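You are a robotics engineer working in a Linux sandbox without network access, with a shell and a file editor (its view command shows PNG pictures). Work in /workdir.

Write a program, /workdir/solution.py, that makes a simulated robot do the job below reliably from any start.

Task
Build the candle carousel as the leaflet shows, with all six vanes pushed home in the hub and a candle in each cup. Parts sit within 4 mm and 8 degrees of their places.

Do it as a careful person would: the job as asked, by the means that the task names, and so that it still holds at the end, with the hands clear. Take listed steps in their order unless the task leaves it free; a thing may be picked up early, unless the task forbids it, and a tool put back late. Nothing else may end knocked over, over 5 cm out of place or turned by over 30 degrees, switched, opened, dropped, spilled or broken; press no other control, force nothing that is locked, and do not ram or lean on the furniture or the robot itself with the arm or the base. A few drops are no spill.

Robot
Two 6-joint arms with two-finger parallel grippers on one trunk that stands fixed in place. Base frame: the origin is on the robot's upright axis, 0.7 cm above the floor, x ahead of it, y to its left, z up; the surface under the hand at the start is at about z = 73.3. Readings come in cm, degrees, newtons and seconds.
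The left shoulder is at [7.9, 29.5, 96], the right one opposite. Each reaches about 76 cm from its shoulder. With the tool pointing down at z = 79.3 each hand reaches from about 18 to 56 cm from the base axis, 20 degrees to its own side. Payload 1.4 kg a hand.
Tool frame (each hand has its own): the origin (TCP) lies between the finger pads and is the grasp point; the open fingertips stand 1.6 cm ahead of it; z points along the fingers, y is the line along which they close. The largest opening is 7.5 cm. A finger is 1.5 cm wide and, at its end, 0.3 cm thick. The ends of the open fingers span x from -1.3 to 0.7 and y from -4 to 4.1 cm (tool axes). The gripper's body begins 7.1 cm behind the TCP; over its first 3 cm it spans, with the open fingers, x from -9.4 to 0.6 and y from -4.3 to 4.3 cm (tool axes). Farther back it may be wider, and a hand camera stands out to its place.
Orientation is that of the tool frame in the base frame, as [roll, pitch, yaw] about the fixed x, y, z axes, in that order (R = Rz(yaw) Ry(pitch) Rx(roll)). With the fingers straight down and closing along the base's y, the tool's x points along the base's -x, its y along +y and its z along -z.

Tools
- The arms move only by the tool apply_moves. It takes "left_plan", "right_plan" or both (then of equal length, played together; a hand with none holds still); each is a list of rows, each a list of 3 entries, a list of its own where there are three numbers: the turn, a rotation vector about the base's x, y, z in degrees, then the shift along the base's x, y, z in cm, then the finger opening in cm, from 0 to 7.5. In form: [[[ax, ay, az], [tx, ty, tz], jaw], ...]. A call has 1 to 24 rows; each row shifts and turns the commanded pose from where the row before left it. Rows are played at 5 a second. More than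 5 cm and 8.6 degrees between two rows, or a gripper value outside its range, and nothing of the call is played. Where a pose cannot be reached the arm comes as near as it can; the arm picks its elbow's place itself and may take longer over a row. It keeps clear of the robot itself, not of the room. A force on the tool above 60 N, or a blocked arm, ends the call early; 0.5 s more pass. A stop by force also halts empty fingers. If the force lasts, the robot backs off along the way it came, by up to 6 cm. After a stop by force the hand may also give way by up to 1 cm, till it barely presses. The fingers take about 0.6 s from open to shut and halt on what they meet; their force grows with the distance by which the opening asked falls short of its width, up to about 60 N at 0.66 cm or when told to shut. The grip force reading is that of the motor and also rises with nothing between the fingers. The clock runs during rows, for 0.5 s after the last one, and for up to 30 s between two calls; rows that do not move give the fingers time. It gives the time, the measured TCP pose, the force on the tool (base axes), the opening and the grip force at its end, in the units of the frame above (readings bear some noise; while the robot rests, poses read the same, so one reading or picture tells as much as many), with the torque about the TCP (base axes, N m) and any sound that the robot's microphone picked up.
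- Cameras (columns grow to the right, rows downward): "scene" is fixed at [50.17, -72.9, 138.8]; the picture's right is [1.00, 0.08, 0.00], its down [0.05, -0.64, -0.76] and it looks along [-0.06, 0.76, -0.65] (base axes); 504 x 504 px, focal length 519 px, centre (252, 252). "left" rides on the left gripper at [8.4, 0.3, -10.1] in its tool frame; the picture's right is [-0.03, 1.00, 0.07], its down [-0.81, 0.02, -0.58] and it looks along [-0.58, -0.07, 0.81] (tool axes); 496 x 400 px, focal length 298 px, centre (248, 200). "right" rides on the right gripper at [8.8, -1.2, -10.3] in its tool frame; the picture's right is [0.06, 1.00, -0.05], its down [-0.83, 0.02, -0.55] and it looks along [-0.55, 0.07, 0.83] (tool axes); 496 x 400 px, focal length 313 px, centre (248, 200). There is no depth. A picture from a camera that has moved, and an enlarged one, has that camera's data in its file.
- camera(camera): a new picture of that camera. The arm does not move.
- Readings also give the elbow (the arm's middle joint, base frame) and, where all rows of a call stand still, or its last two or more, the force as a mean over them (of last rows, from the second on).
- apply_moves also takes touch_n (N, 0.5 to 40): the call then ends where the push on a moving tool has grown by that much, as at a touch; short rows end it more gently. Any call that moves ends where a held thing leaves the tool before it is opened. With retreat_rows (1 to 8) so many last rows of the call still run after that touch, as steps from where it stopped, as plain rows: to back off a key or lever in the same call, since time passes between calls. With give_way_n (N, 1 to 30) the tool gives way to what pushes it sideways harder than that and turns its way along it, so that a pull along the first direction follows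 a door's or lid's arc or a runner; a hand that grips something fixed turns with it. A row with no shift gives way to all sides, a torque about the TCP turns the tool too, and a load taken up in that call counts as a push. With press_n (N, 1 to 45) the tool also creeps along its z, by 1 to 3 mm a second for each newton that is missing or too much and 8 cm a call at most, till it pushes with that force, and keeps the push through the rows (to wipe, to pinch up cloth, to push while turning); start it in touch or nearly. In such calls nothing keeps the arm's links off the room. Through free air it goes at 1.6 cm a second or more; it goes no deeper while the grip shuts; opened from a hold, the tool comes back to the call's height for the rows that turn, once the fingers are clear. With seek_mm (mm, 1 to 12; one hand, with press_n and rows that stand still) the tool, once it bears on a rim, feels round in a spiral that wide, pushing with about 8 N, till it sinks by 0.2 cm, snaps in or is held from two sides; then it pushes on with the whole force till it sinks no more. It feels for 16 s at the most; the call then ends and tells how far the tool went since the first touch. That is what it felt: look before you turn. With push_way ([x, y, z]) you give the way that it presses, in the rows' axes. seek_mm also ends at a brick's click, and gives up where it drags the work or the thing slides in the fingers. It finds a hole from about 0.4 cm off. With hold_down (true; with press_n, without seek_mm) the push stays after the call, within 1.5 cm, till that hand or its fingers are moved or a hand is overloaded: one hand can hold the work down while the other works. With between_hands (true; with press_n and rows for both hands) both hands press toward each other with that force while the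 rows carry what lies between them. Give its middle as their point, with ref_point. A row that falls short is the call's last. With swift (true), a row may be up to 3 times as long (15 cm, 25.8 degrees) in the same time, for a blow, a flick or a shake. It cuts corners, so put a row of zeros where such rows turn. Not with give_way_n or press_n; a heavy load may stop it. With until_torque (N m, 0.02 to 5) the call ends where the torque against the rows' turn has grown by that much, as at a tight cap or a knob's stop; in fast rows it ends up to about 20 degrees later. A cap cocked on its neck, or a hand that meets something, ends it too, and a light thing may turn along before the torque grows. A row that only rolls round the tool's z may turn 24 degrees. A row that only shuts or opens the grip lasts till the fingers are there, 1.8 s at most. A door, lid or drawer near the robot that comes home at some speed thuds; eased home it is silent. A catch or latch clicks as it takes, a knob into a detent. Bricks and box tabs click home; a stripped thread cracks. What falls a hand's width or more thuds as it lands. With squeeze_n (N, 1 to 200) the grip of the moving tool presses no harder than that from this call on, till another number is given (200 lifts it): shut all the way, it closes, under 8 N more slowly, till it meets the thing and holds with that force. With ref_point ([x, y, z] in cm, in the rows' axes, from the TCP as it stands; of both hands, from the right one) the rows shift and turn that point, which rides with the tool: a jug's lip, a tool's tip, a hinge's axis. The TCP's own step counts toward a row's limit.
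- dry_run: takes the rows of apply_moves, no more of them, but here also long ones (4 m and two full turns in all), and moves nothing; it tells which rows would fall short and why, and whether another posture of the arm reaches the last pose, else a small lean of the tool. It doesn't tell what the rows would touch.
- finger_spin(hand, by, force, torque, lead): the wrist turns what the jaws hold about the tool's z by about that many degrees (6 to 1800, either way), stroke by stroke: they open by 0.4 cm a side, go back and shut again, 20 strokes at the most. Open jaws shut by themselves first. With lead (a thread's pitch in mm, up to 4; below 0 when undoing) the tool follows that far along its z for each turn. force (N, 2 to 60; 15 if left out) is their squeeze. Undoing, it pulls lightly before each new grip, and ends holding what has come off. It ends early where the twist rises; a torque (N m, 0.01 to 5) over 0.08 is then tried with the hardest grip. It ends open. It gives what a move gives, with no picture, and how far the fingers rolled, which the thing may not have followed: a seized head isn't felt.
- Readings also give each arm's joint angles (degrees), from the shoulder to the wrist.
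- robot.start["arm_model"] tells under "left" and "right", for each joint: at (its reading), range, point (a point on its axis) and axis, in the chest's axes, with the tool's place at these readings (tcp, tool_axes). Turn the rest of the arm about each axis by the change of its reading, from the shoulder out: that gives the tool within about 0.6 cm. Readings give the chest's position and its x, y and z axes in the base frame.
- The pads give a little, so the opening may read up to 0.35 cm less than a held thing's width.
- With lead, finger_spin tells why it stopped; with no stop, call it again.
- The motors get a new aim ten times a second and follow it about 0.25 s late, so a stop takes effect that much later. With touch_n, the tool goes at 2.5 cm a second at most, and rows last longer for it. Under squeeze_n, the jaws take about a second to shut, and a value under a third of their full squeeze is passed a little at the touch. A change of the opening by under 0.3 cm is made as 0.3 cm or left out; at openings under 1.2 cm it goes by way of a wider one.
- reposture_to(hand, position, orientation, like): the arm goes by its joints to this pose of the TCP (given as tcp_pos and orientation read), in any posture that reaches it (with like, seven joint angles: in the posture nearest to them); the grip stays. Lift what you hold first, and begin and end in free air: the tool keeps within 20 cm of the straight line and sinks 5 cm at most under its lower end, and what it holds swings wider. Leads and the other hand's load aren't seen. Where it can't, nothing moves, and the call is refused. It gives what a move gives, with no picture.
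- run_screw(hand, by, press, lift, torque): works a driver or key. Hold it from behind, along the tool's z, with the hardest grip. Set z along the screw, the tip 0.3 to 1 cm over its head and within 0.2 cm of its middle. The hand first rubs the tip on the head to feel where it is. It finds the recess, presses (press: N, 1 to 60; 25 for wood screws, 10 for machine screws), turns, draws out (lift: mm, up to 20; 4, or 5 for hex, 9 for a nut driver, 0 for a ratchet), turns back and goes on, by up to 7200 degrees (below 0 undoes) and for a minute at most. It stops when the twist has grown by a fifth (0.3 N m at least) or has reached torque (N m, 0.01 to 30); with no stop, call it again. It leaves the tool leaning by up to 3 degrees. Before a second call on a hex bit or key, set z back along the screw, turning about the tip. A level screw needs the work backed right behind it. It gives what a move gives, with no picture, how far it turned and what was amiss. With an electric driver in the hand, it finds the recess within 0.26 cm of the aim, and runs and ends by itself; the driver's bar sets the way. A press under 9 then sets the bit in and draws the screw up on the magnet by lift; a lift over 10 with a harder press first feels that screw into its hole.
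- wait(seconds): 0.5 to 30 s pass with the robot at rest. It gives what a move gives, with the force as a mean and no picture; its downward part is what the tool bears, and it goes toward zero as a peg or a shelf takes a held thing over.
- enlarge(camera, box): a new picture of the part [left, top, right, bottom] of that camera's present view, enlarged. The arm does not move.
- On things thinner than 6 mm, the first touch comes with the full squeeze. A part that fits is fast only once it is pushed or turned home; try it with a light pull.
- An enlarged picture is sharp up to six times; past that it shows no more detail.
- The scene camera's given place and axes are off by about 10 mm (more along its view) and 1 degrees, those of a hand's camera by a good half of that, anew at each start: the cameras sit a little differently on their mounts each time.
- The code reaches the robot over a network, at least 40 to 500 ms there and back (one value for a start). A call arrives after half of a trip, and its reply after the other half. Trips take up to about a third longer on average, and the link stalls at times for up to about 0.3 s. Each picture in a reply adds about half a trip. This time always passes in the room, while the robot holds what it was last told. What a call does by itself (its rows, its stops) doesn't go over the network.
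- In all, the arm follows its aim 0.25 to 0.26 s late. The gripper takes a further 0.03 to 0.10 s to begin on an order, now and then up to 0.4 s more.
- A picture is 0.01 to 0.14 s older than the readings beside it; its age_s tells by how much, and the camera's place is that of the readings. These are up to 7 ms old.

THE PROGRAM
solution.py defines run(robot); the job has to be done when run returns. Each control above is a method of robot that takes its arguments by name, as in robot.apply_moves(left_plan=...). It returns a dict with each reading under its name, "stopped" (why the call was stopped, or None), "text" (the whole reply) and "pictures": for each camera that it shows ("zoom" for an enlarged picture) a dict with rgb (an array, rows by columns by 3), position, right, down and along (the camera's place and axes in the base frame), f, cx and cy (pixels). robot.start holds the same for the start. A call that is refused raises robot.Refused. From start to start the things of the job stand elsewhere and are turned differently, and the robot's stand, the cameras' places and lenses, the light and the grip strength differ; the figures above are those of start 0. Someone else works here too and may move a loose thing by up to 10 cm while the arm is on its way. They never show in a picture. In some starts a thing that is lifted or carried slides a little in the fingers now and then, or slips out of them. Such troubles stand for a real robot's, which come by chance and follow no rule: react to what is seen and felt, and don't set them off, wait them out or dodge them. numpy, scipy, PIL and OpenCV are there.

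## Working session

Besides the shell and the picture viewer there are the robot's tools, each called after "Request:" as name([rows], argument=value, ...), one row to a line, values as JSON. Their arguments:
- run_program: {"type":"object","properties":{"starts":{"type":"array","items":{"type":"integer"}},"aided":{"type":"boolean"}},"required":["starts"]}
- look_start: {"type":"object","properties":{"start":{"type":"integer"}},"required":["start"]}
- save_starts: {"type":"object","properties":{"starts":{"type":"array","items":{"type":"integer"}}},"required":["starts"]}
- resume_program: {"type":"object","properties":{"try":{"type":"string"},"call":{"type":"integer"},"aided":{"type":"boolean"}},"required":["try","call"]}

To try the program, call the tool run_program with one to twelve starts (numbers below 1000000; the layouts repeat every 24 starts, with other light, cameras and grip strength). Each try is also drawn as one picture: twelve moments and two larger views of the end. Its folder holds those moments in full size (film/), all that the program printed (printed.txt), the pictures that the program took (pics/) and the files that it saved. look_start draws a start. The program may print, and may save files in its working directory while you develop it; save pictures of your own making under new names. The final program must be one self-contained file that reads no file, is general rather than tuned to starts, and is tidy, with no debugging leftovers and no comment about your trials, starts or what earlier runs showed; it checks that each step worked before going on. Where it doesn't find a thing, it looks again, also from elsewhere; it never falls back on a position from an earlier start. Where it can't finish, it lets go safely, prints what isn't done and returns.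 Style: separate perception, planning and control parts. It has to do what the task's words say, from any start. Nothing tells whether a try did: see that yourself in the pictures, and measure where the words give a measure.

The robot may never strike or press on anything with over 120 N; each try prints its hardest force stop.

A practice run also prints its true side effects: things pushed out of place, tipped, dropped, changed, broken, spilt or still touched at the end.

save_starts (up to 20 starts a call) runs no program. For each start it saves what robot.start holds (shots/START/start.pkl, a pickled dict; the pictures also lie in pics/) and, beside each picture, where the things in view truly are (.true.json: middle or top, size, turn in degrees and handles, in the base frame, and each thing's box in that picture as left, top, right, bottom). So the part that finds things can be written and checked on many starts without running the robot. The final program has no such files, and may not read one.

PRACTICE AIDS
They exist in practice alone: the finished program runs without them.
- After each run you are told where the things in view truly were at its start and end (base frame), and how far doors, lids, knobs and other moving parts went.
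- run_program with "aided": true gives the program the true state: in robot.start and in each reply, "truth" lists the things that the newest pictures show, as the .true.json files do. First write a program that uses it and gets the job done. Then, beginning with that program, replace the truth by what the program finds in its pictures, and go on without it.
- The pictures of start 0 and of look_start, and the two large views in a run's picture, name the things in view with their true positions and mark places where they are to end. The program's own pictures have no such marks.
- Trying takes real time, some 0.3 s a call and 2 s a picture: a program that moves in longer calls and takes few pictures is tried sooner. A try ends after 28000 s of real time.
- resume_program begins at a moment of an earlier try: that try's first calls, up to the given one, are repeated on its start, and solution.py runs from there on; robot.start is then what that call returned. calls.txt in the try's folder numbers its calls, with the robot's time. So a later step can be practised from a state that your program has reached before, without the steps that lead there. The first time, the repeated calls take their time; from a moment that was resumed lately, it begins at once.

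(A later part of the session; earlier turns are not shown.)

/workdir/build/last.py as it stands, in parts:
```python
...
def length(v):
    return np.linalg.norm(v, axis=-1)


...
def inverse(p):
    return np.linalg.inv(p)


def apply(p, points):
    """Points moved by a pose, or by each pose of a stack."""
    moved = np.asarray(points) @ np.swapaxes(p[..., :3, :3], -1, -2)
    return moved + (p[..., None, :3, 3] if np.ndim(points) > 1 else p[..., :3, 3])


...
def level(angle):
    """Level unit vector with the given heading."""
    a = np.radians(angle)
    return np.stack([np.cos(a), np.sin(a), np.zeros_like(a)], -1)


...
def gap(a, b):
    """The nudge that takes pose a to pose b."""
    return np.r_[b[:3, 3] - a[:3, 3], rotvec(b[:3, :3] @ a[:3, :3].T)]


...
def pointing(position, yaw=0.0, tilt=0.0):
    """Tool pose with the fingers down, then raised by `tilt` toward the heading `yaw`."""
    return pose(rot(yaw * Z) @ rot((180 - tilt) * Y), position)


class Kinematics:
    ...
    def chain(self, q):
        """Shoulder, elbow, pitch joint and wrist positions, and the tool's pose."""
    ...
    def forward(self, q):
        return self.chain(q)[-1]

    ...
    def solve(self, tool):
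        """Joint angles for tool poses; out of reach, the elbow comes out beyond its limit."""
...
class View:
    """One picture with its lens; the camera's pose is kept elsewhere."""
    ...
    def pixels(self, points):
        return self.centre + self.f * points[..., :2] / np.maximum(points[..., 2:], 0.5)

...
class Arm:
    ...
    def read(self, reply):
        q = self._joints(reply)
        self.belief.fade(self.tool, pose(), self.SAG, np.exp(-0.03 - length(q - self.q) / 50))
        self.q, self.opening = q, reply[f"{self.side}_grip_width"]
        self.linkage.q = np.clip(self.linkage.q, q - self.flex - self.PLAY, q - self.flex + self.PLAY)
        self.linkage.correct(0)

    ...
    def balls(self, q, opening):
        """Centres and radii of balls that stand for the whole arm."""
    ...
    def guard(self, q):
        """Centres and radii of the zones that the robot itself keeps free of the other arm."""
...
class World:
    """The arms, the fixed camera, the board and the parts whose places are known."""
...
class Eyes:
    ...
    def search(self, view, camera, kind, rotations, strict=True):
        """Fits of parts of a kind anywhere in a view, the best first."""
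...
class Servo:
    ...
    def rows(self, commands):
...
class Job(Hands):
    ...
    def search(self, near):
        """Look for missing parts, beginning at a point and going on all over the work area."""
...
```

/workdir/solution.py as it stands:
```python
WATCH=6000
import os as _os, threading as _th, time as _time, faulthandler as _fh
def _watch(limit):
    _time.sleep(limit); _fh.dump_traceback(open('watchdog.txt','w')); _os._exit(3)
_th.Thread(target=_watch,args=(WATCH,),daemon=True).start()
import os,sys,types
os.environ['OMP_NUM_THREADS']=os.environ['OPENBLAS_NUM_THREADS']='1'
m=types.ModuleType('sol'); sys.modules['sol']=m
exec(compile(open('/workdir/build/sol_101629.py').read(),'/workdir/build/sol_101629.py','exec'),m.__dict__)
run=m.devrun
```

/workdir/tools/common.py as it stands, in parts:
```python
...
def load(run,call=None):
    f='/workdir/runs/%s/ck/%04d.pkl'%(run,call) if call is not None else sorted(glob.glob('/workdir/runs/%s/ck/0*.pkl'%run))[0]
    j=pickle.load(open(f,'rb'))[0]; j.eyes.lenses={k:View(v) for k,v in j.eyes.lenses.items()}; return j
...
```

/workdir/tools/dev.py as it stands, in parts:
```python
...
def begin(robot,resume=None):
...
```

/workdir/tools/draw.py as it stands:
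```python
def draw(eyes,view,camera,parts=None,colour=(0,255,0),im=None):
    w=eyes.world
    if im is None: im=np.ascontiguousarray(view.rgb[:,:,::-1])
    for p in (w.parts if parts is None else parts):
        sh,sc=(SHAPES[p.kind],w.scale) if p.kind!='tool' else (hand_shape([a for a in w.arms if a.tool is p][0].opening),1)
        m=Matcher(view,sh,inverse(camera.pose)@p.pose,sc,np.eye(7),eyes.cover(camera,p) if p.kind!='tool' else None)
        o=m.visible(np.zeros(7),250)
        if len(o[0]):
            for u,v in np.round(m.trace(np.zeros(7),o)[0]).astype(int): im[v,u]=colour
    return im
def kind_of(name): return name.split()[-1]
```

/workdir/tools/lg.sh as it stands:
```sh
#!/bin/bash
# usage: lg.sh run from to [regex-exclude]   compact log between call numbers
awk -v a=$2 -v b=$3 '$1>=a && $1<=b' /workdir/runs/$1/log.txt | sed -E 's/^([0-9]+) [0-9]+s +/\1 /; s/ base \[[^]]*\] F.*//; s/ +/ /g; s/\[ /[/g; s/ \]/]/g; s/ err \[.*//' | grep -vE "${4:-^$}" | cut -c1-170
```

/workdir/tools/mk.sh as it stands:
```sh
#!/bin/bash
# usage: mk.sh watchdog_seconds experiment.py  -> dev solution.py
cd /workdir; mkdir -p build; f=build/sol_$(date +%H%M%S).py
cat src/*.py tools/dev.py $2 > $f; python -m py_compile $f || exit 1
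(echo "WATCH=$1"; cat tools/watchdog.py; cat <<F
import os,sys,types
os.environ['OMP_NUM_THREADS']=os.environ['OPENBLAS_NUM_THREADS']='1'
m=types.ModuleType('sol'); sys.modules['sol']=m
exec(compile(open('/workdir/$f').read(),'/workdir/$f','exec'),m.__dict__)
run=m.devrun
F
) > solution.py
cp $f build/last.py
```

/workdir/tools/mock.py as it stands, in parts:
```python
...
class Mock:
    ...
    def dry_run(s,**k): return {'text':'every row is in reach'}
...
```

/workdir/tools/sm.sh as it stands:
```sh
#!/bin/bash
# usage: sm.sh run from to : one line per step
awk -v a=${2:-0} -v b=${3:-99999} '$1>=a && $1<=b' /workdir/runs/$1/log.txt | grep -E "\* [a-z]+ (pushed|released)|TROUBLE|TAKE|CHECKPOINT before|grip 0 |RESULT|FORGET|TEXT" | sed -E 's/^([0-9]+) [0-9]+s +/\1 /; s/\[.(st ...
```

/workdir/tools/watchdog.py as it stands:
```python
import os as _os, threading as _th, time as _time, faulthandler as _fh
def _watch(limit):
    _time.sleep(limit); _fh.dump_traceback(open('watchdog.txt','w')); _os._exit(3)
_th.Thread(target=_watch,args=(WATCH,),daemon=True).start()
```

```bash
cd /workdir; nproc; free -g | head -2; for s in 12 14 17; do echo "== $s"; tools/sm.sh 030_start$s 0 | cut -c1-330 | head -24; done
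```

```text
2
               total        used        free      shared  buff/cache   available
Mem:               3           0           3           0           0           3
== 12

52 turntable;52 l:turntable [50 27 84.04] t20 y-10;g0.47;2N:0.;5N:0.01;rel [0.01 0.03 0.14];
89 candle;89 l:candle [36 41 77.22] t20 y23;g1.58;2N:-0.15;5N:-0.26;rel [0.17 0.68 4.74];130 TROUBLE the candle is not home ;
133 candle;133 l:candle [28 17 77.44] t10 y-36;g1.58;2N:-0.;5N:0.14;rel [0.02 0.45 5.45];175 TROUBLE the candle is not home ;
178 candle;178 l:candle [51 47 77.36] t5 y60;g1.62;211 TROUBLE the candle or its seat is out of sight ;
223 candle;223 l:candle [40 2 79.97] t12 y-85;g1.62;258 TROUBLE the candle or its seat is out of sight ;
262 candle;262 r:candle [40 2 79.67] t20 y45;g1.62;301 TROUBLE the candle or its seat is out of sight ;
305 candle;305 l:candle [40 1 80.05] t7 y-140;g1.62;2N:0.07;5N:-0.04;rel [0.02 0.39 4.93];354 TROUBLE the candle is not home ;
363 candle;363 r:candle [40 1 79.44] t4 y-217;g1.62;2N:0.05;390 TROUBLE the candle or its seat is out of sight ;
394 candle;394 l:candle [41 1 80.22] t45 y-50;g1.66;2N:0.02;5N:0.;rel [-0. 0.01 1.38];
430 candle;430 l:candle [45 46 77.34] t1 y70;g1.62;2N:-0.03;5N:-0.02;rel [-0.01 0.04 0.81];
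474 post;474 l:post [50 37 83.17] t20 y-0;g1.51;2N:-0.01;5N:0.02;rel [0. 0. 0.03];
518 post;518 l:post [50 42 83.15] t25 y11;g1.51;2N:-0.05;5N:-0.04;rel [0.01 0.05 0.04];
562 bridge;562 l:bridge [32 12 75.55] t25 y-87;g2.45;2N:0.07;5N:0.07;rel [0.03 0.14 1.61];
648 hub;648 l:hub [37 26 77.35] t20 y-4;g1.4;2N:-0.05;5N:0.;rel [-0.07 0.22 0.92];
687 vane;687 r:vane [54 -24 76.77] t5 y-266;g0.97;701 l:vane [41 -22 87.88] t79 y-78;g0.11;725 r:hub [45 7 95.71] t64 y51;g4.9;8N:0.71;14N:0.01;20N:0.01;rel [-0.06 0.07 0.42];
769 vane;769 r:vane [44 -11 76.83] t1 y-82;g0.97;781 l:vane [41 -22 87.84] t83 y-72;g0.11;801 r:hub [45 8 95.96] t65 y-0;g4.9;8N:0.04;14N:0.03;rel [-0.09 0.15 0.76];
853 vane;853 r:vane [45 -25 76.86] t0 y-103;g0.97;865 l:vane [43 -21 88.74] t49 y42;g0.11;885 r:hub [45 8 95.98] t67 y-0;g4.9;8N:0.19;14N:0.04;rel [-0.12 0.17 1.06];
924 vane;924 r:vane [33 -24 76.29] t20 y-7;g2.05;931 TROUBLE the fingers did not close on the vane ;
936 vane;936 r:vane [33 -24 76.22] t24 y-8;g2.02;943 TROUBLE the fingers did not close on the vane ;
946 vane;946 r:vane [32 -12 75.8] t5 y-226;g1.01;959 l:vane [41 -21 87.57] t84 y-71;g0.11;983 r:hub [44 8 96.05] t69 y1;g4.9;8N:0.89;14N:0.04;20N:0.04;rel [-0.17 0.16 0.62];
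1022 vane;1022 r:vane [33 -24 76.25] t24 y-8;g0.97;1032 TROUBLE the hands find no place to pass the vane ;
1036 vane;1040 TROUBLE there is no way to grasp a vane ;1041 FORGET vane [33.25 -6.36 76.37];
1047 vane;1047 r:vane [60 -10 74.98] t23 y-267;g0.94;1075 l:vane [42 -20 88.01] t69 y-43;g0.11;1095 r:hub [44 8 96.05] t70 y-1;g4.9;8N:0.82;14N:0.17;20N:0.16;rel [0.01 0.05 2.23];
== 14
29 FORGET candle [46.46 -19.47 76.71];43 FORGET post [55.66 34.25 83.39];59 FORGET candle [56.1 -19.19 75.99];
60 turntable;60 l:turntable [53 15 84.84] t30 y-12;g0.48;2N:0.01;5N:0.03;rel [0.01 0.01 0.04];
99 candle;99 l:candle [60 18 77.83] t25 y2;g1.66;113 r:candle [35 8 78.03] t25 y36;g1.66;2N:-0.06;5N:-0.01;rel [-0.03 0.02 0.21];
158 candle;158 l:candle [48 38 77.7] t25 y-12;g1.66;2N:-0.11;5N:-0.1;rel [0.01 0.04 0.68];
205 candle;205 l:candle [48 33 77.65] t30 y-1;g1.64;2N:0.18;5N:-0.06;rel [-0.01 0.01 0.53];
243 candle;243 l:candle [59 25 75.63] t40 y-121;246 TROUBLE the candle is not where it was ;246 FORGET candle [59.24 25.06 75.63];252 FORGET candle [55.67 -19.02 75.65];
258 candle;258 l:candle [58 23 77.69] t5 y-120;g1.66;2N:-0.01;5N:-0.01;rel [0.01 0.05 0.28];
301 post;301 l:post [54 28 83.54] t40 y-1;g1.55;2N:0.01;5N:-0.01;rel [-0.01 0.03 0.13];
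353 post;353 l:post [54 34 83.54] t20 y-0;g1.55;2N:-0.04;5N:-0.05;rel [-0.02 0.02 0.08];
392 bridge;392 l:bridge [33 -3 75.89] t45 y-66;g2.5;2N:0.06;5N:0.07;rel [0.02 0.1 0.47];
463 hub;463 r:hub [35 17 77.79] t35 y52;g1.45;2N:-0.04;5N:-0.07;rel [-0.02 0.17 0.68];
508 vane;508 r:vane [46 -34 77.47] t8 y-268;g0.99;522 l:vane [33 -10 88.96] t60 y-103;g0.11;539 r:hub [48 -1 96.41] t64 y25;g5.0;8N:0.96;14N:0.01;20N:-0.;rel [-0.13 0.09 0.6];
579 vane;579 r:vane [34 -39 75.93] t1 y-85;g0.99;591 l:vane [43 -21 88.41] t59 y24;g0.11;609 r:hub [48 -1 96.48] t65 y-0;g5.0;8N:1.01;14N:0.06;20N:0.;rel [-0.1 0.1 0.45];
658 vane;658 r:vane [56 -39 76.02] t10 y51;g1.01;674 l:vane [44 27 90.03] t44 y7;g0.11;695 r:hub [48 -1 96.5] t66 y-0;g5.0;8N:0.66;14N:0.05;20N:0.02;rel [-0.26 0.16 1.17];
737 vane;737 r:vane [36 -22 75.86] t4 y-18;740 TROUBLE the vane has moved ;
747 bridge;747 r:bridge [47 -1 91.28] t45 y-268;g2.5;2N:0.06;5N:0.;rel [0.08 0.78 3.54];768 TROUBLE the bridge is not home ;
770 bridge;770 r:bridge [48. -1 91] t45 y-266;g2.48;783 TEXT None ['heard: thud'];863 TEXT stopped in row 7 (right hand): the force on the tool passed its limit at 269 N (the readings are from after the stop); the commanded pose is now the measured one ['stops so far: 1, the hardest at 269 N', 'stopped in row 7 (right hand): the
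890 candle;890 r:candle [42 -6 80.21] t41 y45;891 TEXT None ['stops so far: 1, the hardest at 269 N'];892 TEXT None ['stops so far: 1, the hardest at 269 N'];894 TEXT None ['stops so far: 1, the hardest at 269 N'];896 TEXT None ['stops so far: 1, the hardest at 269 N'];897 TEXT None ['stops so far: 1, the hardest at 269 N'];898 
917 candle;917 l:candle [42 3 79.92] t65 y-100;918 TEXT None ['stops so far: 1, the hardest at 269 N'];919 TEXT None ['stops so far: 1, the hardest at 269 N'];921 TEXT None ['stops so far: 1, the hardest at 269 N'];923 TEXT None ['stops so far: 1, the hardest at 269 N'];924 TEXT None ['stops so far: 1, the hardest at 269 N'];926
939 candle;940 TEXT None ['stops so far: 1, the hardest at 269 N'];941 TEXT None ['stops so far: 1, the hardest at 269 N'];942 TEXT None ['stops so far: 1, the hardest at 269 N'];943 TEXT None ['stops so far: 1, the hardest at 269 N'];944 TEXT None ['stops so far: 1, the hardest at 269 N'];945 TEXT None ['stops so far: 1, the ha
1044 candle;1044 l:candle [35 -11 78.33] t40 y-61;1045 TEXT None ['stops so far: 1, the hardest at 269 N'];1046 TEXT None ['stops so far: 1, the hardest at 269 N'];1048 TEXT None ['stops so far: 1, the hardest at 269 N'];1050 TEXT None ['stops so far: 1, the hardest at 269 N'];1051 TEXT None ['stops so far: 1, the hardest at 269
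1236 candle;1237 TEXT None ['stops so far: 1, the hardest at 269 N'];1238 TEXT None ['stops so far: 1, the hardest at 269 N'];1238 TROUBLE the candle or its seat is out of sight ;1241 TEXT None ['stops so far: 1, the hardest at 269 N'];1242 TEXT None ['stops so far: 1, the hardest at 269 N'];1243 TEXT None ['stops so far: 1, the

== 17
50 FORGET post [63.82 37.15 82.93];
58 turntable;58 l:turntable [60 20 84.23] t35 y-10;g0.45;2N:0.01;5N:0.02;rel [0.01 0.03 0.25];
100 candle;100 r:candle [41 17 77.55] t36 y72;g1.61;2N:-0.01;5N:0.06;rel [0.07 0.03 5.05];
154 candle;154 l:candle [38. 45 76] t35 y22;g1.61;2N:0.29;5N:0.04;9N:0.2;rel [0.05 0.1 4.62];
200 candle;200 l:candle [39 34 77.72] t21 y0;g1.61;2N:0.37;5N:-0.07;239 TROUBLE the candle or its seat is out of sight ;
248 candle;248 l:candle [60 44 76.95] t26 y24;g1.57;2N:0.39;5N:0.22;9N:0.21;14N:0.22;20N:0.23;28N:0.2;rel [0.24 0.03 0.46];
317 post;317 l:post [62 31 83.25] t40 y-1;g1.5;2N:0.03;5N:0.01;rel [0.02 0.02 0.14];
361 post;361 l:post [63 37 82.55] t34 y12;g1.5;2N:0.02;5N:0.01;rel [-0.04 0.03 0.18];
400 bridge;400 r:bridge [39 2 75.6] t5 y68;g2.42;414 l:bridge [43 -11 86.52] t75 y-131;g1.08;2N:0.1;5N:0.1;rel [0.04 0.09 1.56];
474 hub;474 l:hub [46 23 77.49] t40 y-14;g1.4;2N:-0.01;5N:0.06;rel [0.06 0.16 0.69];
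512 vane;512 r:vane [49 -28 76.88] t6 y87;g0.94;525 l:vane [41 -22 88.1] t80 y-78;g0.1;545 r:hub [53 3 95.78] t65 y32;g4.87;8N:0.88;14N:-0.01;20N:-0.03;rel [-0.12 0.15 0.84];
610 vane;610 r:vane [50 -14 76.99] t15 y87;627 TROUBLE the fingers do not get to the vane ;
629 vane;629 r:vane [58 -29 76.87] t1 y-114;g0.98;647 l:vane [42 -21 88.47] t84 y-90;g1.08;661 TROUBLE the fingers did not close on the vane ;
665 vane;667 l:vane [34 -21 88.27] t84 y-89;g1.08;681 TROUBLE the fingers did not close on the vane ;
689 vane;691 l:vane [26 -21 89.39] t65 y-110;g1.05;704 TROUBLE the fingers did not close on the vane ;
708 vane;711 l:vane [33 -10 89.06] t63 y-103;g1.15;724 TROUBLE the fingers did not close on the vane ;
728 vane;730 l:vane [41 -10 88.67] t71 y-125;g1.05;743 TROUBLE the fingers did not close on the vane ;
751 vane;753 l:vane [34 1 89.8] t43 y-116;g1.08;764 TROUBLE the fingers did not close on the vane ;
768 vane;770 l:vane [26 1 89.78] t42 y-115;g0.1;790 r:hub [53 4 95.78] t65 y1;g4.87;8N:0.74;14N:0.36;20N:-0.12;26N:-0.2;rel [-0.03 0.09 0.77];
864 vane;864 r:vane [58 -15 76.98] t25 y86;g0.98;878 l:vane [29 -21 98.39] t44 y23;g0.1;897 r:hub [52 4 95.81] t66 y0;g4.87;1000 TROUBLE the vane does not go in ;
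1004 vane;1006 r:hub [51 4 95.88] t65 y60;g4.87;8N:1.17;14N:0.26;20N:0.29;26N:0.31;32N:0.35;38N:0.39;44N:0.4;50N:0.38;rel [-0.04 0.06 3.05];
1065 vane;1065 r:vane [38 -32 75.72] t2 y-28;1068 TROUBLE the vane has moved ;
1069 vane;1069 r:vane [33 -20 75.47] t15 y-263;1072 TROUBLE the vane is not where it was ;1072 FORGET vane [33.99 -20.41 75.47];
1083 vane;1083 r:vane [46 -14 75.83] t17 y-270;1099 TROUBLE the fingers do not get to the vane ;
```

```bash
cd /workdir; grep -l "dry_run" runs/*/calls.txt | head; grep -h -i -m3 "fall short\|would" runs/00*/printed.txt runs/01*/printed.txt runs/0*/log.txt 2>/dev/null | cut -c1-400 | head -8; grep -h "out of reach" runs/030*/log.txt | cut -c1-330 | head -8; cat tools/mock.py exp/m1.py tools/pre.py tools/common.py
```

```text
runs/005_start0/calls.txt
runs/017_start5/calls.txt
runs/022_start5/calls.txt
runs/023_start5/calls.txt
left hand would fall short: row 1 (row 1: joint 4 at its end (1 is at the shoulder); short by 37.4 cm and 0.0 degrees; no clear posture reaches the last pose from here) dict_keys(['stopped', 'text', 'left hand would fall short', 'truth', 'pictures']) 26.26066017150879
245 465s   TEXT None ['right hand out of reach, approached as far as the arm can: row 22 (row 22: the arm would meet the other arm; short by 0.8 cm and 0.0 degrees)']
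0 85s right hand would fall short: row 2 (row 2: the arm would meet the other arm; short by 0.4 cm and 0.0 degrees; another posture of the arm reaches the last pose)
0 85s right hand would fall short: row 2 (row 2: the arm would meet the other arm; short by 18.5 cm and 0.0 degrees; another posture of the arm reaches the last pose)
0 85s right hand would fall short: row 2 (row 2: the arm would meet the other arm; short by 1.8 cm and 0.0 degrees; another posture of the arm reaches the last pose)
367 282s   TEXT None ['left hand out of reach, approached as far as the arm can: row 5 (row 5: the arm would meet the other arm; short by 0.6 cm and 1.0 degrees)', 'right hand out of reach, approached as far as the arm can: row 5 (row 5: the arm would meet the other arm; short by 1.0 cm and 3.0 degrees)']
376 63s   TEXT None ['right hand out of reach, approached as far as the arm can: row 4 (row 4: the arm would meet the other arm; short by 1.1 cm and 2.0 degrees)']
936 2392s   TEXT None ["left hand out of reach, approached as far as the arm can: row 13 (row 13: the arm would meet the robot's body; short by 1.6 cm and 3.0 degrees)"]
936 2392s   TEXT None ["left hand out of reach, approached as far as the arm can: row 13 (row 13: the arm would meet the robot's body; short by 1.6 cm and 3.0 degrees)"]
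# offline smoke test: perfect kinematic robot, perception always "sees" the estimate. usage: mock.py build/sol.py
import sys,types,os,numpy as np
d='/tmp/mock/'+os.environ.get('CK','x/').split('/')[0]; os.makedirs(d,exist_ok=True); os.chdir(d)
m=types.ModuleType('sol'); sys.modules['sol']=m; f=sys.argv[1]
exec(compile(open(f).read(),f,'exec'),m.__dict__)
class Mock:
    class Refused(Exception): pass
    rows=0; pics=0; T={}
    def dry_run(s,**k): return {'text':'every row is in reach'}
    def camera(s,**k): return {'truth':[{'name':'x'}]}
    def apply_moves(s,**k):
        j=m.G.job; r={'text':'','stopped':None}; Mock.rows+=len(k.get('left_plan') or k['right_plan'])+4
        for a in j.world.arms:
            q,o=a.q,a.opening; sv=j.servos[a]
            if a.side+'_plan' in k:
                T=s.T.get(a.side,a.kinematics.forward(a.q+sv.slack))
                c=a.kinematics.solve(sv.sent)-sv.slack-a.flex/m.FLEX; q=c; o=k[a.side+'_plan'][-1][2]
                if o==0: o=m.G.width.get(a,1)
            r[a.side+'_joint angles']=np.insert(q*a.SIGNS[a.side]+(0,0,0,0,90,0),2,0); r[a.side+'_grip_width']=o; r[a.side+'_ft_force']=[0,0,0]; r[a.side+'_grasp_force']=0
        return r
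def snap(*a,**k): Mock.pics+=1; return 1
m.Eyes.snap=snap; m.Eyes.match=lambda *a,**k: True; m.Eyes.discover=lambda *a,**k: []; m.Eyes.panorama=snap; m.Eyes.find_turns=lambda *a: None; m.Eyes.regain=lambda *a,**k: True
m.G.mock=Mock; m.devrun(Mock()); print('rows',Mock.rows,'pics',Mock.pics)
def experiment(robot):
    r,n=os.environ['CK'].split('/'); n=int(n) if n else int(sorted(os.listdir('/workdir/runs/%s/ck'%r))[0][:4]); whole(robot,(r,n))
# pre-flight: replays the start of run 027_start7 (wake + panorama) with the current build; later pictures are crops of the panorama
import sys,types,os,json,pickle,cv2,glob,numpy as np
os.makedirs('/tmp/pre',exist_ok=True); os.chdir('/tmp/pre')
m=types.ModuleType('sol'); sys.modules['sol']=m; f='/workdir/build/last.py'
exec(compile(open(f).read(),f,'exec'),m.__dict__)
w,v,cam,a,k=pickle.load(open('/workdir/runs/027_start7/ck/disc0016.pkl','rb'))
e=m.Eyes.__new__(m.Eyes); e.world=w; V=m.View(v); e.snap=lambda *a: V; e.panorama=e.snap; e.lenses={'scene':V}
e.review(cam); print('missing',e.missing(), e.look(cam,*w.parts[:3]), e.find_base(cam)); e.find_turns(V,cam); e.review(cam)
st=pickle.load(open('/workdir/shots/7/start.pkl','rb')); e.world=m.World(st); arm=e.world.arms[0]; views=[]
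for n,o in zip([int(os.path.basename(x)[:3]) for x in sorted(glob.glob("/workdir/runs/027_start7/pics/*zoom.png"))],(2,4.5,7.5)):
    j=json.load(open('/workdir/runs/027_start7/pics/%03d_zoom.json'%n)); j=j.get('camera',j); views.append((m.View(dict(rgb=cv2.imread('/workdir/runs/027_start7/pics/%03d_zoom.png'%n)[:,:,::-1],f=st['pictures']['left']['f'],cx=248,cy=200)),o))
e.locate_camera(arm,views); print('mount diff',m.gap(arm.camera.local,w.arms[0].camera.local))
import glob,sys,pickle,json,time
for _f in sorted(glob.glob('/workdir/src/*.py')): exec(compile(open(_f).read(),_f,'exec'))
sys.path.insert(0,'/workdir/tools'); from mont import mont
np.set_printoptions(precision=2,suppress=True,linewidth=200)
exec(open('/workdir/tools/draw.py').read())

import types
_m=types.ModuleType('sol'); _m.__dict__.update(globals()); _m.getproxy=lambda: None; sys.modules['sol']=_m
def load(run,call=None):
    f='/workdir/runs/%s/ck/%04d.pkl'%(run,call) if call is not None else sorted(glob.glob('/workdir/runs/%s/ck/0*.pkl'%run))[0]
    j=pickle.load(open(f,'rb'))[0]; j.eyes.lenses={k:View(v) for k,v in j.eyes.lenses.items()}; return j
def loadm(f):
    pk,v=pickle.load(open(f,'rb')); w,cam,part=pickle.loads(pk); v['rgb']=cv2.imdecode(v['png'],1); e=Eyes.__new__(Eyes); e.world=w
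    return e,View(v),cam,part
def loadd(f):
    w,v,cam,a,k=pickle.load(open(f,'rb')); e=Eyes.__new__(Eyes); e.world=w
    return e,View(v),cam
```

```bash
cd /workdir; grep -h -i "dry\|reach" runs/005_start0/printed.txt runs/017_start5/log.txt runs/02[23]_start5/log.txt | grep -v "fall short" | cut -c1-250 | sort | uniq -c | head -8; grep -h "out of reach" runs/030*/log.txt | wc -l; grep -l "out of reach" runs/030*/log.txt; f=$(grep -l "out of reach" runs/030*/log.txt|head -1); tools/lg.sh $(basename $(dirname $f)) 925 940 "see"; python - <<'E'
import pickle
s=pickle.load(open('/workdir/shots/7/start.pkl','rb'))
m=s['arm_model']['left']
for k in m: print(k,m[k])
E
```

```text
      2 0 85s every row is in reach
      1 376 63s   TEXT None ['right hand out of reach, approached as far as the arm can: row 4 (row 4: the arm would meet the other arm; short by 1.1 cm and 2.0 degrees)']
1
runs/030_start13/log.txt
925 glide right 1 [28.59 -21.34 75.87] q [30. 20. 140. 21. -1. -83.]
925 steer 0 True 0.9->0.9 [0.07 -0.04 0.12 -0.02 -0.34 -0.13]
929 steer 3 True 1.2->0.6 [-0.02 -0.09 0.03 -0.27 -0.02 -0.14]
929 * tool grasping [0.02 0.08 -0.03 0.27 0.02 0.14]
930 grip 0 0.96 34.1
931 glide right 1 [29.02 -21.07 79.68] q [30. 12. 137. 30. -1. -83.]
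932 regain right vane True from 0.88 [0.09 0.01 -0.32 2.72 -15.94 -0.05]
934 glide right 2 [44.13 -23.89 86.98] q [0. 45. 70. 73. 12. 39.]
935 TAKE left vane [41.7 -21.73 86.45] cost 0.0 tilt 81 yaw -75 [9.05 0. 0.] [-0.33 0. 0.56]
936 TEXT None ["left hand out of reach, approached as far as the arm can: row 13 (row 13: the arm would meet the robot's body; short by 1.6 cm and 3.0 degrees)"]
936 TROUBLE the left arm was stopped on its way ['step', 'fit_vane', 'fetch', 'hand_over', '<lambda>', 'close_on', 'go', '<lambda>', 'glide', 'follow', 'play']
936 CHECKPOINT stock scale 1.0012
937 regain right vane True from 0.90 [0.01 -0.01 -0.03 0.34 -0.6 -0.23]
938 CHECKPOINT before vane scale 1.0012
938 PLAN 11.6 right relay (9.05, 0, 0) 0.2s
939 glide right 1 [35.96 -24.01 86.75] q [-6. 41. 89. 74. 26. 28.]
940 TAKE left vane [33.51 -21.83 87.22] cost 0.0 tilt 61 yaw -102 [9.05 0. 0.] [-0.33 0. 0.56]
at [8.98, 3.42, 0.0, 102.63, 73.79, 89.26, 8.47]
range [[-148.0, 173.0], [-88.0, 118.0], [0.0, 0.0], [2.0, 175.0], [-88.0, 88.0], [2.0, 178.0], [-118.0, 118.0]]
point [[6.0, 30.0, -4.09], [7.98, 29.69, 0.0], [7.98, 29.69, 0.0], [9.53, 29.44, 26.35], [34.43, 25.51, 25.35], [38.35, 24.89, 17.96], [34.45, 25.46, 14.42]]
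axis [[0.0, 0.0, -1.0], [0.1561, 0.9877, 0.0], [0.0, 0.0, 0.0], [0.1561, 0.9877, 0.0], [0.1561, 0.9877, 0.0], [0.9877, -0.1561, 0.0029], [-0.0008, 0.0131, 0.9999]]
slides [False, False, False, False, False, False, False]
tcp [30.06, 25.33, 1.31]
tool_axes [[-1.0, 0.0089, -0.0009], [0.0089, 0.9999, -0.0131], [0.0008, -0.0131, -0.9999]]
```

```bash
cd /workdir; cat > /tmp/t.py <<'E'
exec(open('/workdir/tools/common.py').read())
j=load('030_start13',936) ; w=j.world
st=pickle.load(open('/workdir/shots/13/start.pkl','rb')); w0=World(st)
im=cv2.resize(st['pictures']['scene']['rgb'][:,:,::-1],None,fx=2.4,fy=2.4,interpolation=cv2.INTER_CUBIC); V=View(st['pictures']['scene'])
def dot(p,r,c):
    x=apply(inverse(w.overview.pose),p); px=(V.pixels(x)+.5)*2.4; cv2.circle(im,tuple(int(v) for v in px),int(r*V.f/x[2]*2.4),c,1)
for a,a0 in zip(w.arms,w0.arms):
    print(a.kinematics.bend,a.kinematics.fore,a.kinematics.link,a.kinematics.wrist_in_tool)
    q=a0.q; c,r=a.balls(q,7.5)
    for p,x in zip(c,r):
        if x>3: dot(p,x,(0,255,0))
    q=q+a.linkage.offsets
    s,e,p,wr,_=a.kinematics.chain(q); an=np.radians(q[1]+q[2]-90); knee=e+a.kinematics.fore*np.sin(np.radians(a.kinematics.bend))*(np.sin(an)*level(q[0])+np.cos(an)*Z)
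    dot(knee,4.5,(0,0,255)); dot(a.guard(q)[0][4],4.5,(255,0,0))
cv2.imwrite('/tmp/m.png',im[:800,:800])
E
timeout 100 python /tmp/t.py
```

```text
13.774640366426524 25.227814015486953 7.404649077174902 [ -4.39  -0.01 -16.63]
13.751568430740718 25.222945902491247 7.3954286986686935 [ -4.4    0.   -16.63]
```

View /tmp/m.png

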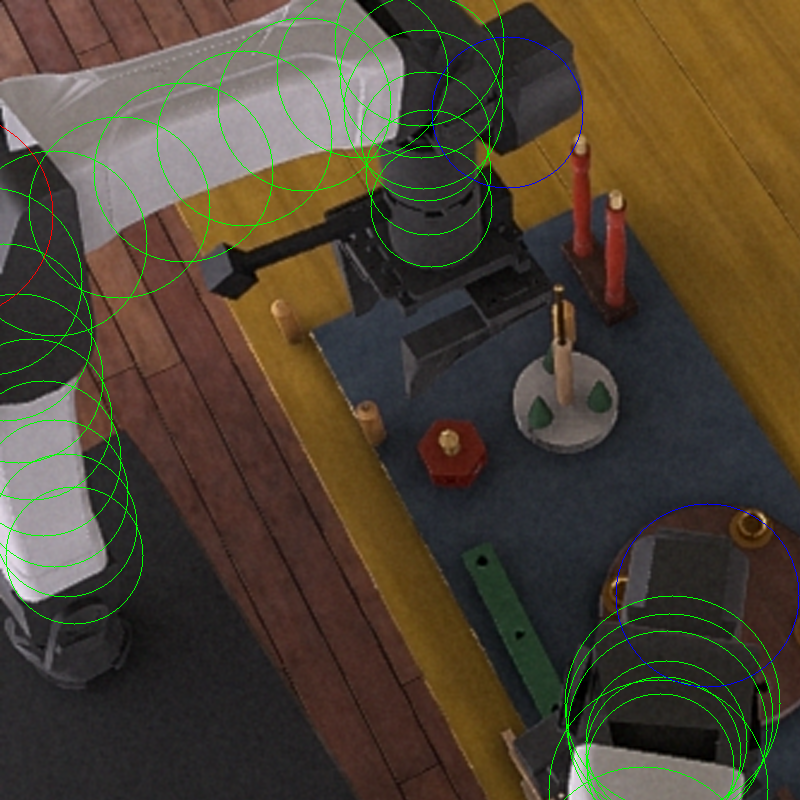

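```bash
cd /workdir; cat > exp/trunk.py <<'E'
def experiment(robot):
    j=begin(robot); arm=j.world.arms[0]; sv=j.servos[arm]; K=arm.kinematics
    for yaw,tilt in ((-80,85),(-60,0),(-120,0)):
      for y in (-18,-8,0,10):
        for z in (85,100,118):
            cur=K.forward(arm.q); rows=[]; xs=list(range(32,-6,-2)); Ts=[pointing((x,y,z),yaw,tilt) for x in xs]
            for T in Ts:
                s=gap(cur,T); rows.append([s[3:].tolist(),s[:3].tolist(),7.5]); cur=T
            r=robot.dry_run(left_plan=rows); t=r['text']
            import re
            m=re.search(r'\(row (\d+): ([^;]*);',t)
            if m and 'body' in t:
                T=Ts[int(m.group(1))-1]; c,rad=arm.balls(K.solve(T),7.5); d=length(c[:,:2])-rad; k=d.argmin()
                print(yaw,tilt,y,z,'x',T[0,3],m.group(2)[-14:],'nearest axis %.1f'%d[k],c[k].round(),rad[k].round(1),'minx %.1f'%(c[:,0]-rad)[c[:,1]<20].min())
            else: print(yaw,tilt,y,z,m and (xs[int(m.group(1))-1],m.group(2)[-22:]))
    print(r.keys(), r['stopped'])
E
tools/mk.sh 200 exp/trunk.py
```

```text
(no output)
```

Request:
run_program(starts=[13], aided=true)

```text
start 13: the program ran to its end; ended at 4 s after 36 calls; force stops 0; side effects: none; picture: runs/031_start13/film.png
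truly, at the start (base frame, cm): carousel turntable middle [47.8, 31.2, 83.6], turned 102.0 degrees; carousel post middle [57.2, 42.4, 82.6], turned -36.0 degrees; carousel post middle [56.6, 36.7, 82.6], turned 165.0 degrees; carousel bridge middle [33.2, 16.1, 74.9], turned 82.0 degrees; vane hub middle [37.3, 32.4, 76.6], turned 113.0 degrees; carousel vane middle [34.3, -7.4, 76.1], turned -93.0 degrees; carousel vane middle [27.8, 4.9, 74.0], turned -92.0 degrees; carousel vane middle [55.1, -6.6, 75.3], turned -4.0 degrees; carousel vane middle [30.6, -24.1, 74.9], turned -67.0 degrees; carousel vane middle [41.2, -23.3, 76.1], turned -96.0 degrees; carousel vane middle [49.8, -24.2, 76.1], turned -96.0 degrees; carousel candle middle [51.4, 36.7, 76.9], turned 150.0 degrees; carousel candle middle [32.9, 37.9, 76.9], turned -126.0 degrees; carousel candle middle [32.1, 50.7, 76.0], turned 122.0 degrees; carousel project board middle [44.3, 8.6, 74.7], turned -96.0 degrees; carousel base middle [47.2, 8.3, 75.9], turned -96.0 degrees
truly, at the end (base frame, cm): carousel turntable middle [47.8, 31.2, 83.6], turned 102.0 degrees; carousel post middle [57.2, 42.4, 82.6], turned -36.0 degrees; carousel post middle [56.6, 36.7, 82.6], turned 165.0 degrees; carousel bridge middle [33.2, 16.1, 74.9], turned 82.0 degrees; vane hub middle [37.3, 32.4, 76.6], turned 113.0 degrees; carousel vane middle [34.3, -7.4, 76.1], turned -93.0 degrees; carousel vane middle [27.8, 4.9, 74.0], turned -92.0 degrees; carousel vane middle [55.1, -6.6, 75.3], turned -4.0 degrees; carousel vane middle [30.6, -24.1, 74.9], turned -67.0 degrees; carousel vane middle [41.2, -23.3, 76.1], turned -96.0 degrees; carousel vane middle [49.8, -24.2, 76.1], turned -96.0 degrees; carousel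 candle middle [51.4, 36.7, 76.9], turned 150.0 degrees; carousel candle middle [32.9, 37.9, 76.9], turned -126.0 degrees; carousel candle middle [32.1, 50.7, 76.0], turned 122.0 degrees; carousel project board middle [44.3, 8.6, 74.7], turned -96.0 degrees; carousel base middle [47.2, 8.3, 75.9], turned -96.0 degrees
-80 85 -18 85 (32, 'uld meet the other arm')
-80 85 -18 100 (32, 'uld meet the other arm')
-80 85 -18 118 (32, 'uld meet the other arm')
-80 85 -8 85 (26, '(1 is at the shoulder)')
-80 85 -8 100 x 2.0 e robot's body nearest axis -1.4 [  0.   2. 105.] 3.8 minx -4.9
-80 85 -8 118 (32, 'uld meet the other arm')
-80 85 0 85 (32, '(1 is at the shoulder)')
-80 85 0 100 x 2.0 e robot's body nearest axis 1.9 [ -2.  -0. 100.] 0.3 minx -4.9
-80 85 0 118 (32, 'uld meet the other arm')
-80 85 10 85 (30, '(1 is at the shoulder)')
-80 85 10 100 (12, '(1 is at the shoulder)')
-80 85 10 118 None
-60 0 -18 85 (32, 'uld meet the other arm')
-60 0 -18 100 (32, 'uld meet the other arm')
-60 0 -18 118 (32, '(1 is at the shoulder)')
-60 0 -8 85 (32, 'uld meet the other arm')
-60 0 -8 100 (32, 'uld meet the other arm')
-60 0 -8 118 (32, '(1 is at the shoulder)')
-60 0 0 85 (32, 'uld meet the other arm')
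-60 0 0 100 (32, 'uld meet the other arm')
-60 0 0 118 (32, '(1 is at the shoulder)')
-60 0 10 85 (32, 'uld meet the other arm')
-60 0 10 100 (32, 'uld meet the other arm')
-60 0 10 118 (32, '(1 is at the shoulder)')
-120 0 -18 85 (32, 'uld meet the other arm')
-120 0 -18 100 (32, 'uld meet the other arm')
-120 0 -18 118 (32, '(1 is at the shoulder)')
-120 0 -8 85 (32, 'uld meet the other arm')
-120 0 -8 100 (32, 'uld meet the other arm')
-120 0 -8 118 (32, '(1 is at the shoulder)')
-120 0 0 85 (32, 'uld meet the other arm')
-120 0 0 100 (32, 'uld meet the other arm')
-120 0 0 118 (32, '(1 is at the shoulder)')
-120 0 10 85 (32, 'uld meet the other arm')
-120 0 10 100 (32, 'uld meet the other arm')
-120 0 10 118 (32, '(1 is at the shoulder)')
dict_keys(['stopped', 'text', 'left hand would fall short', 'truth', 'pictures']) None
```

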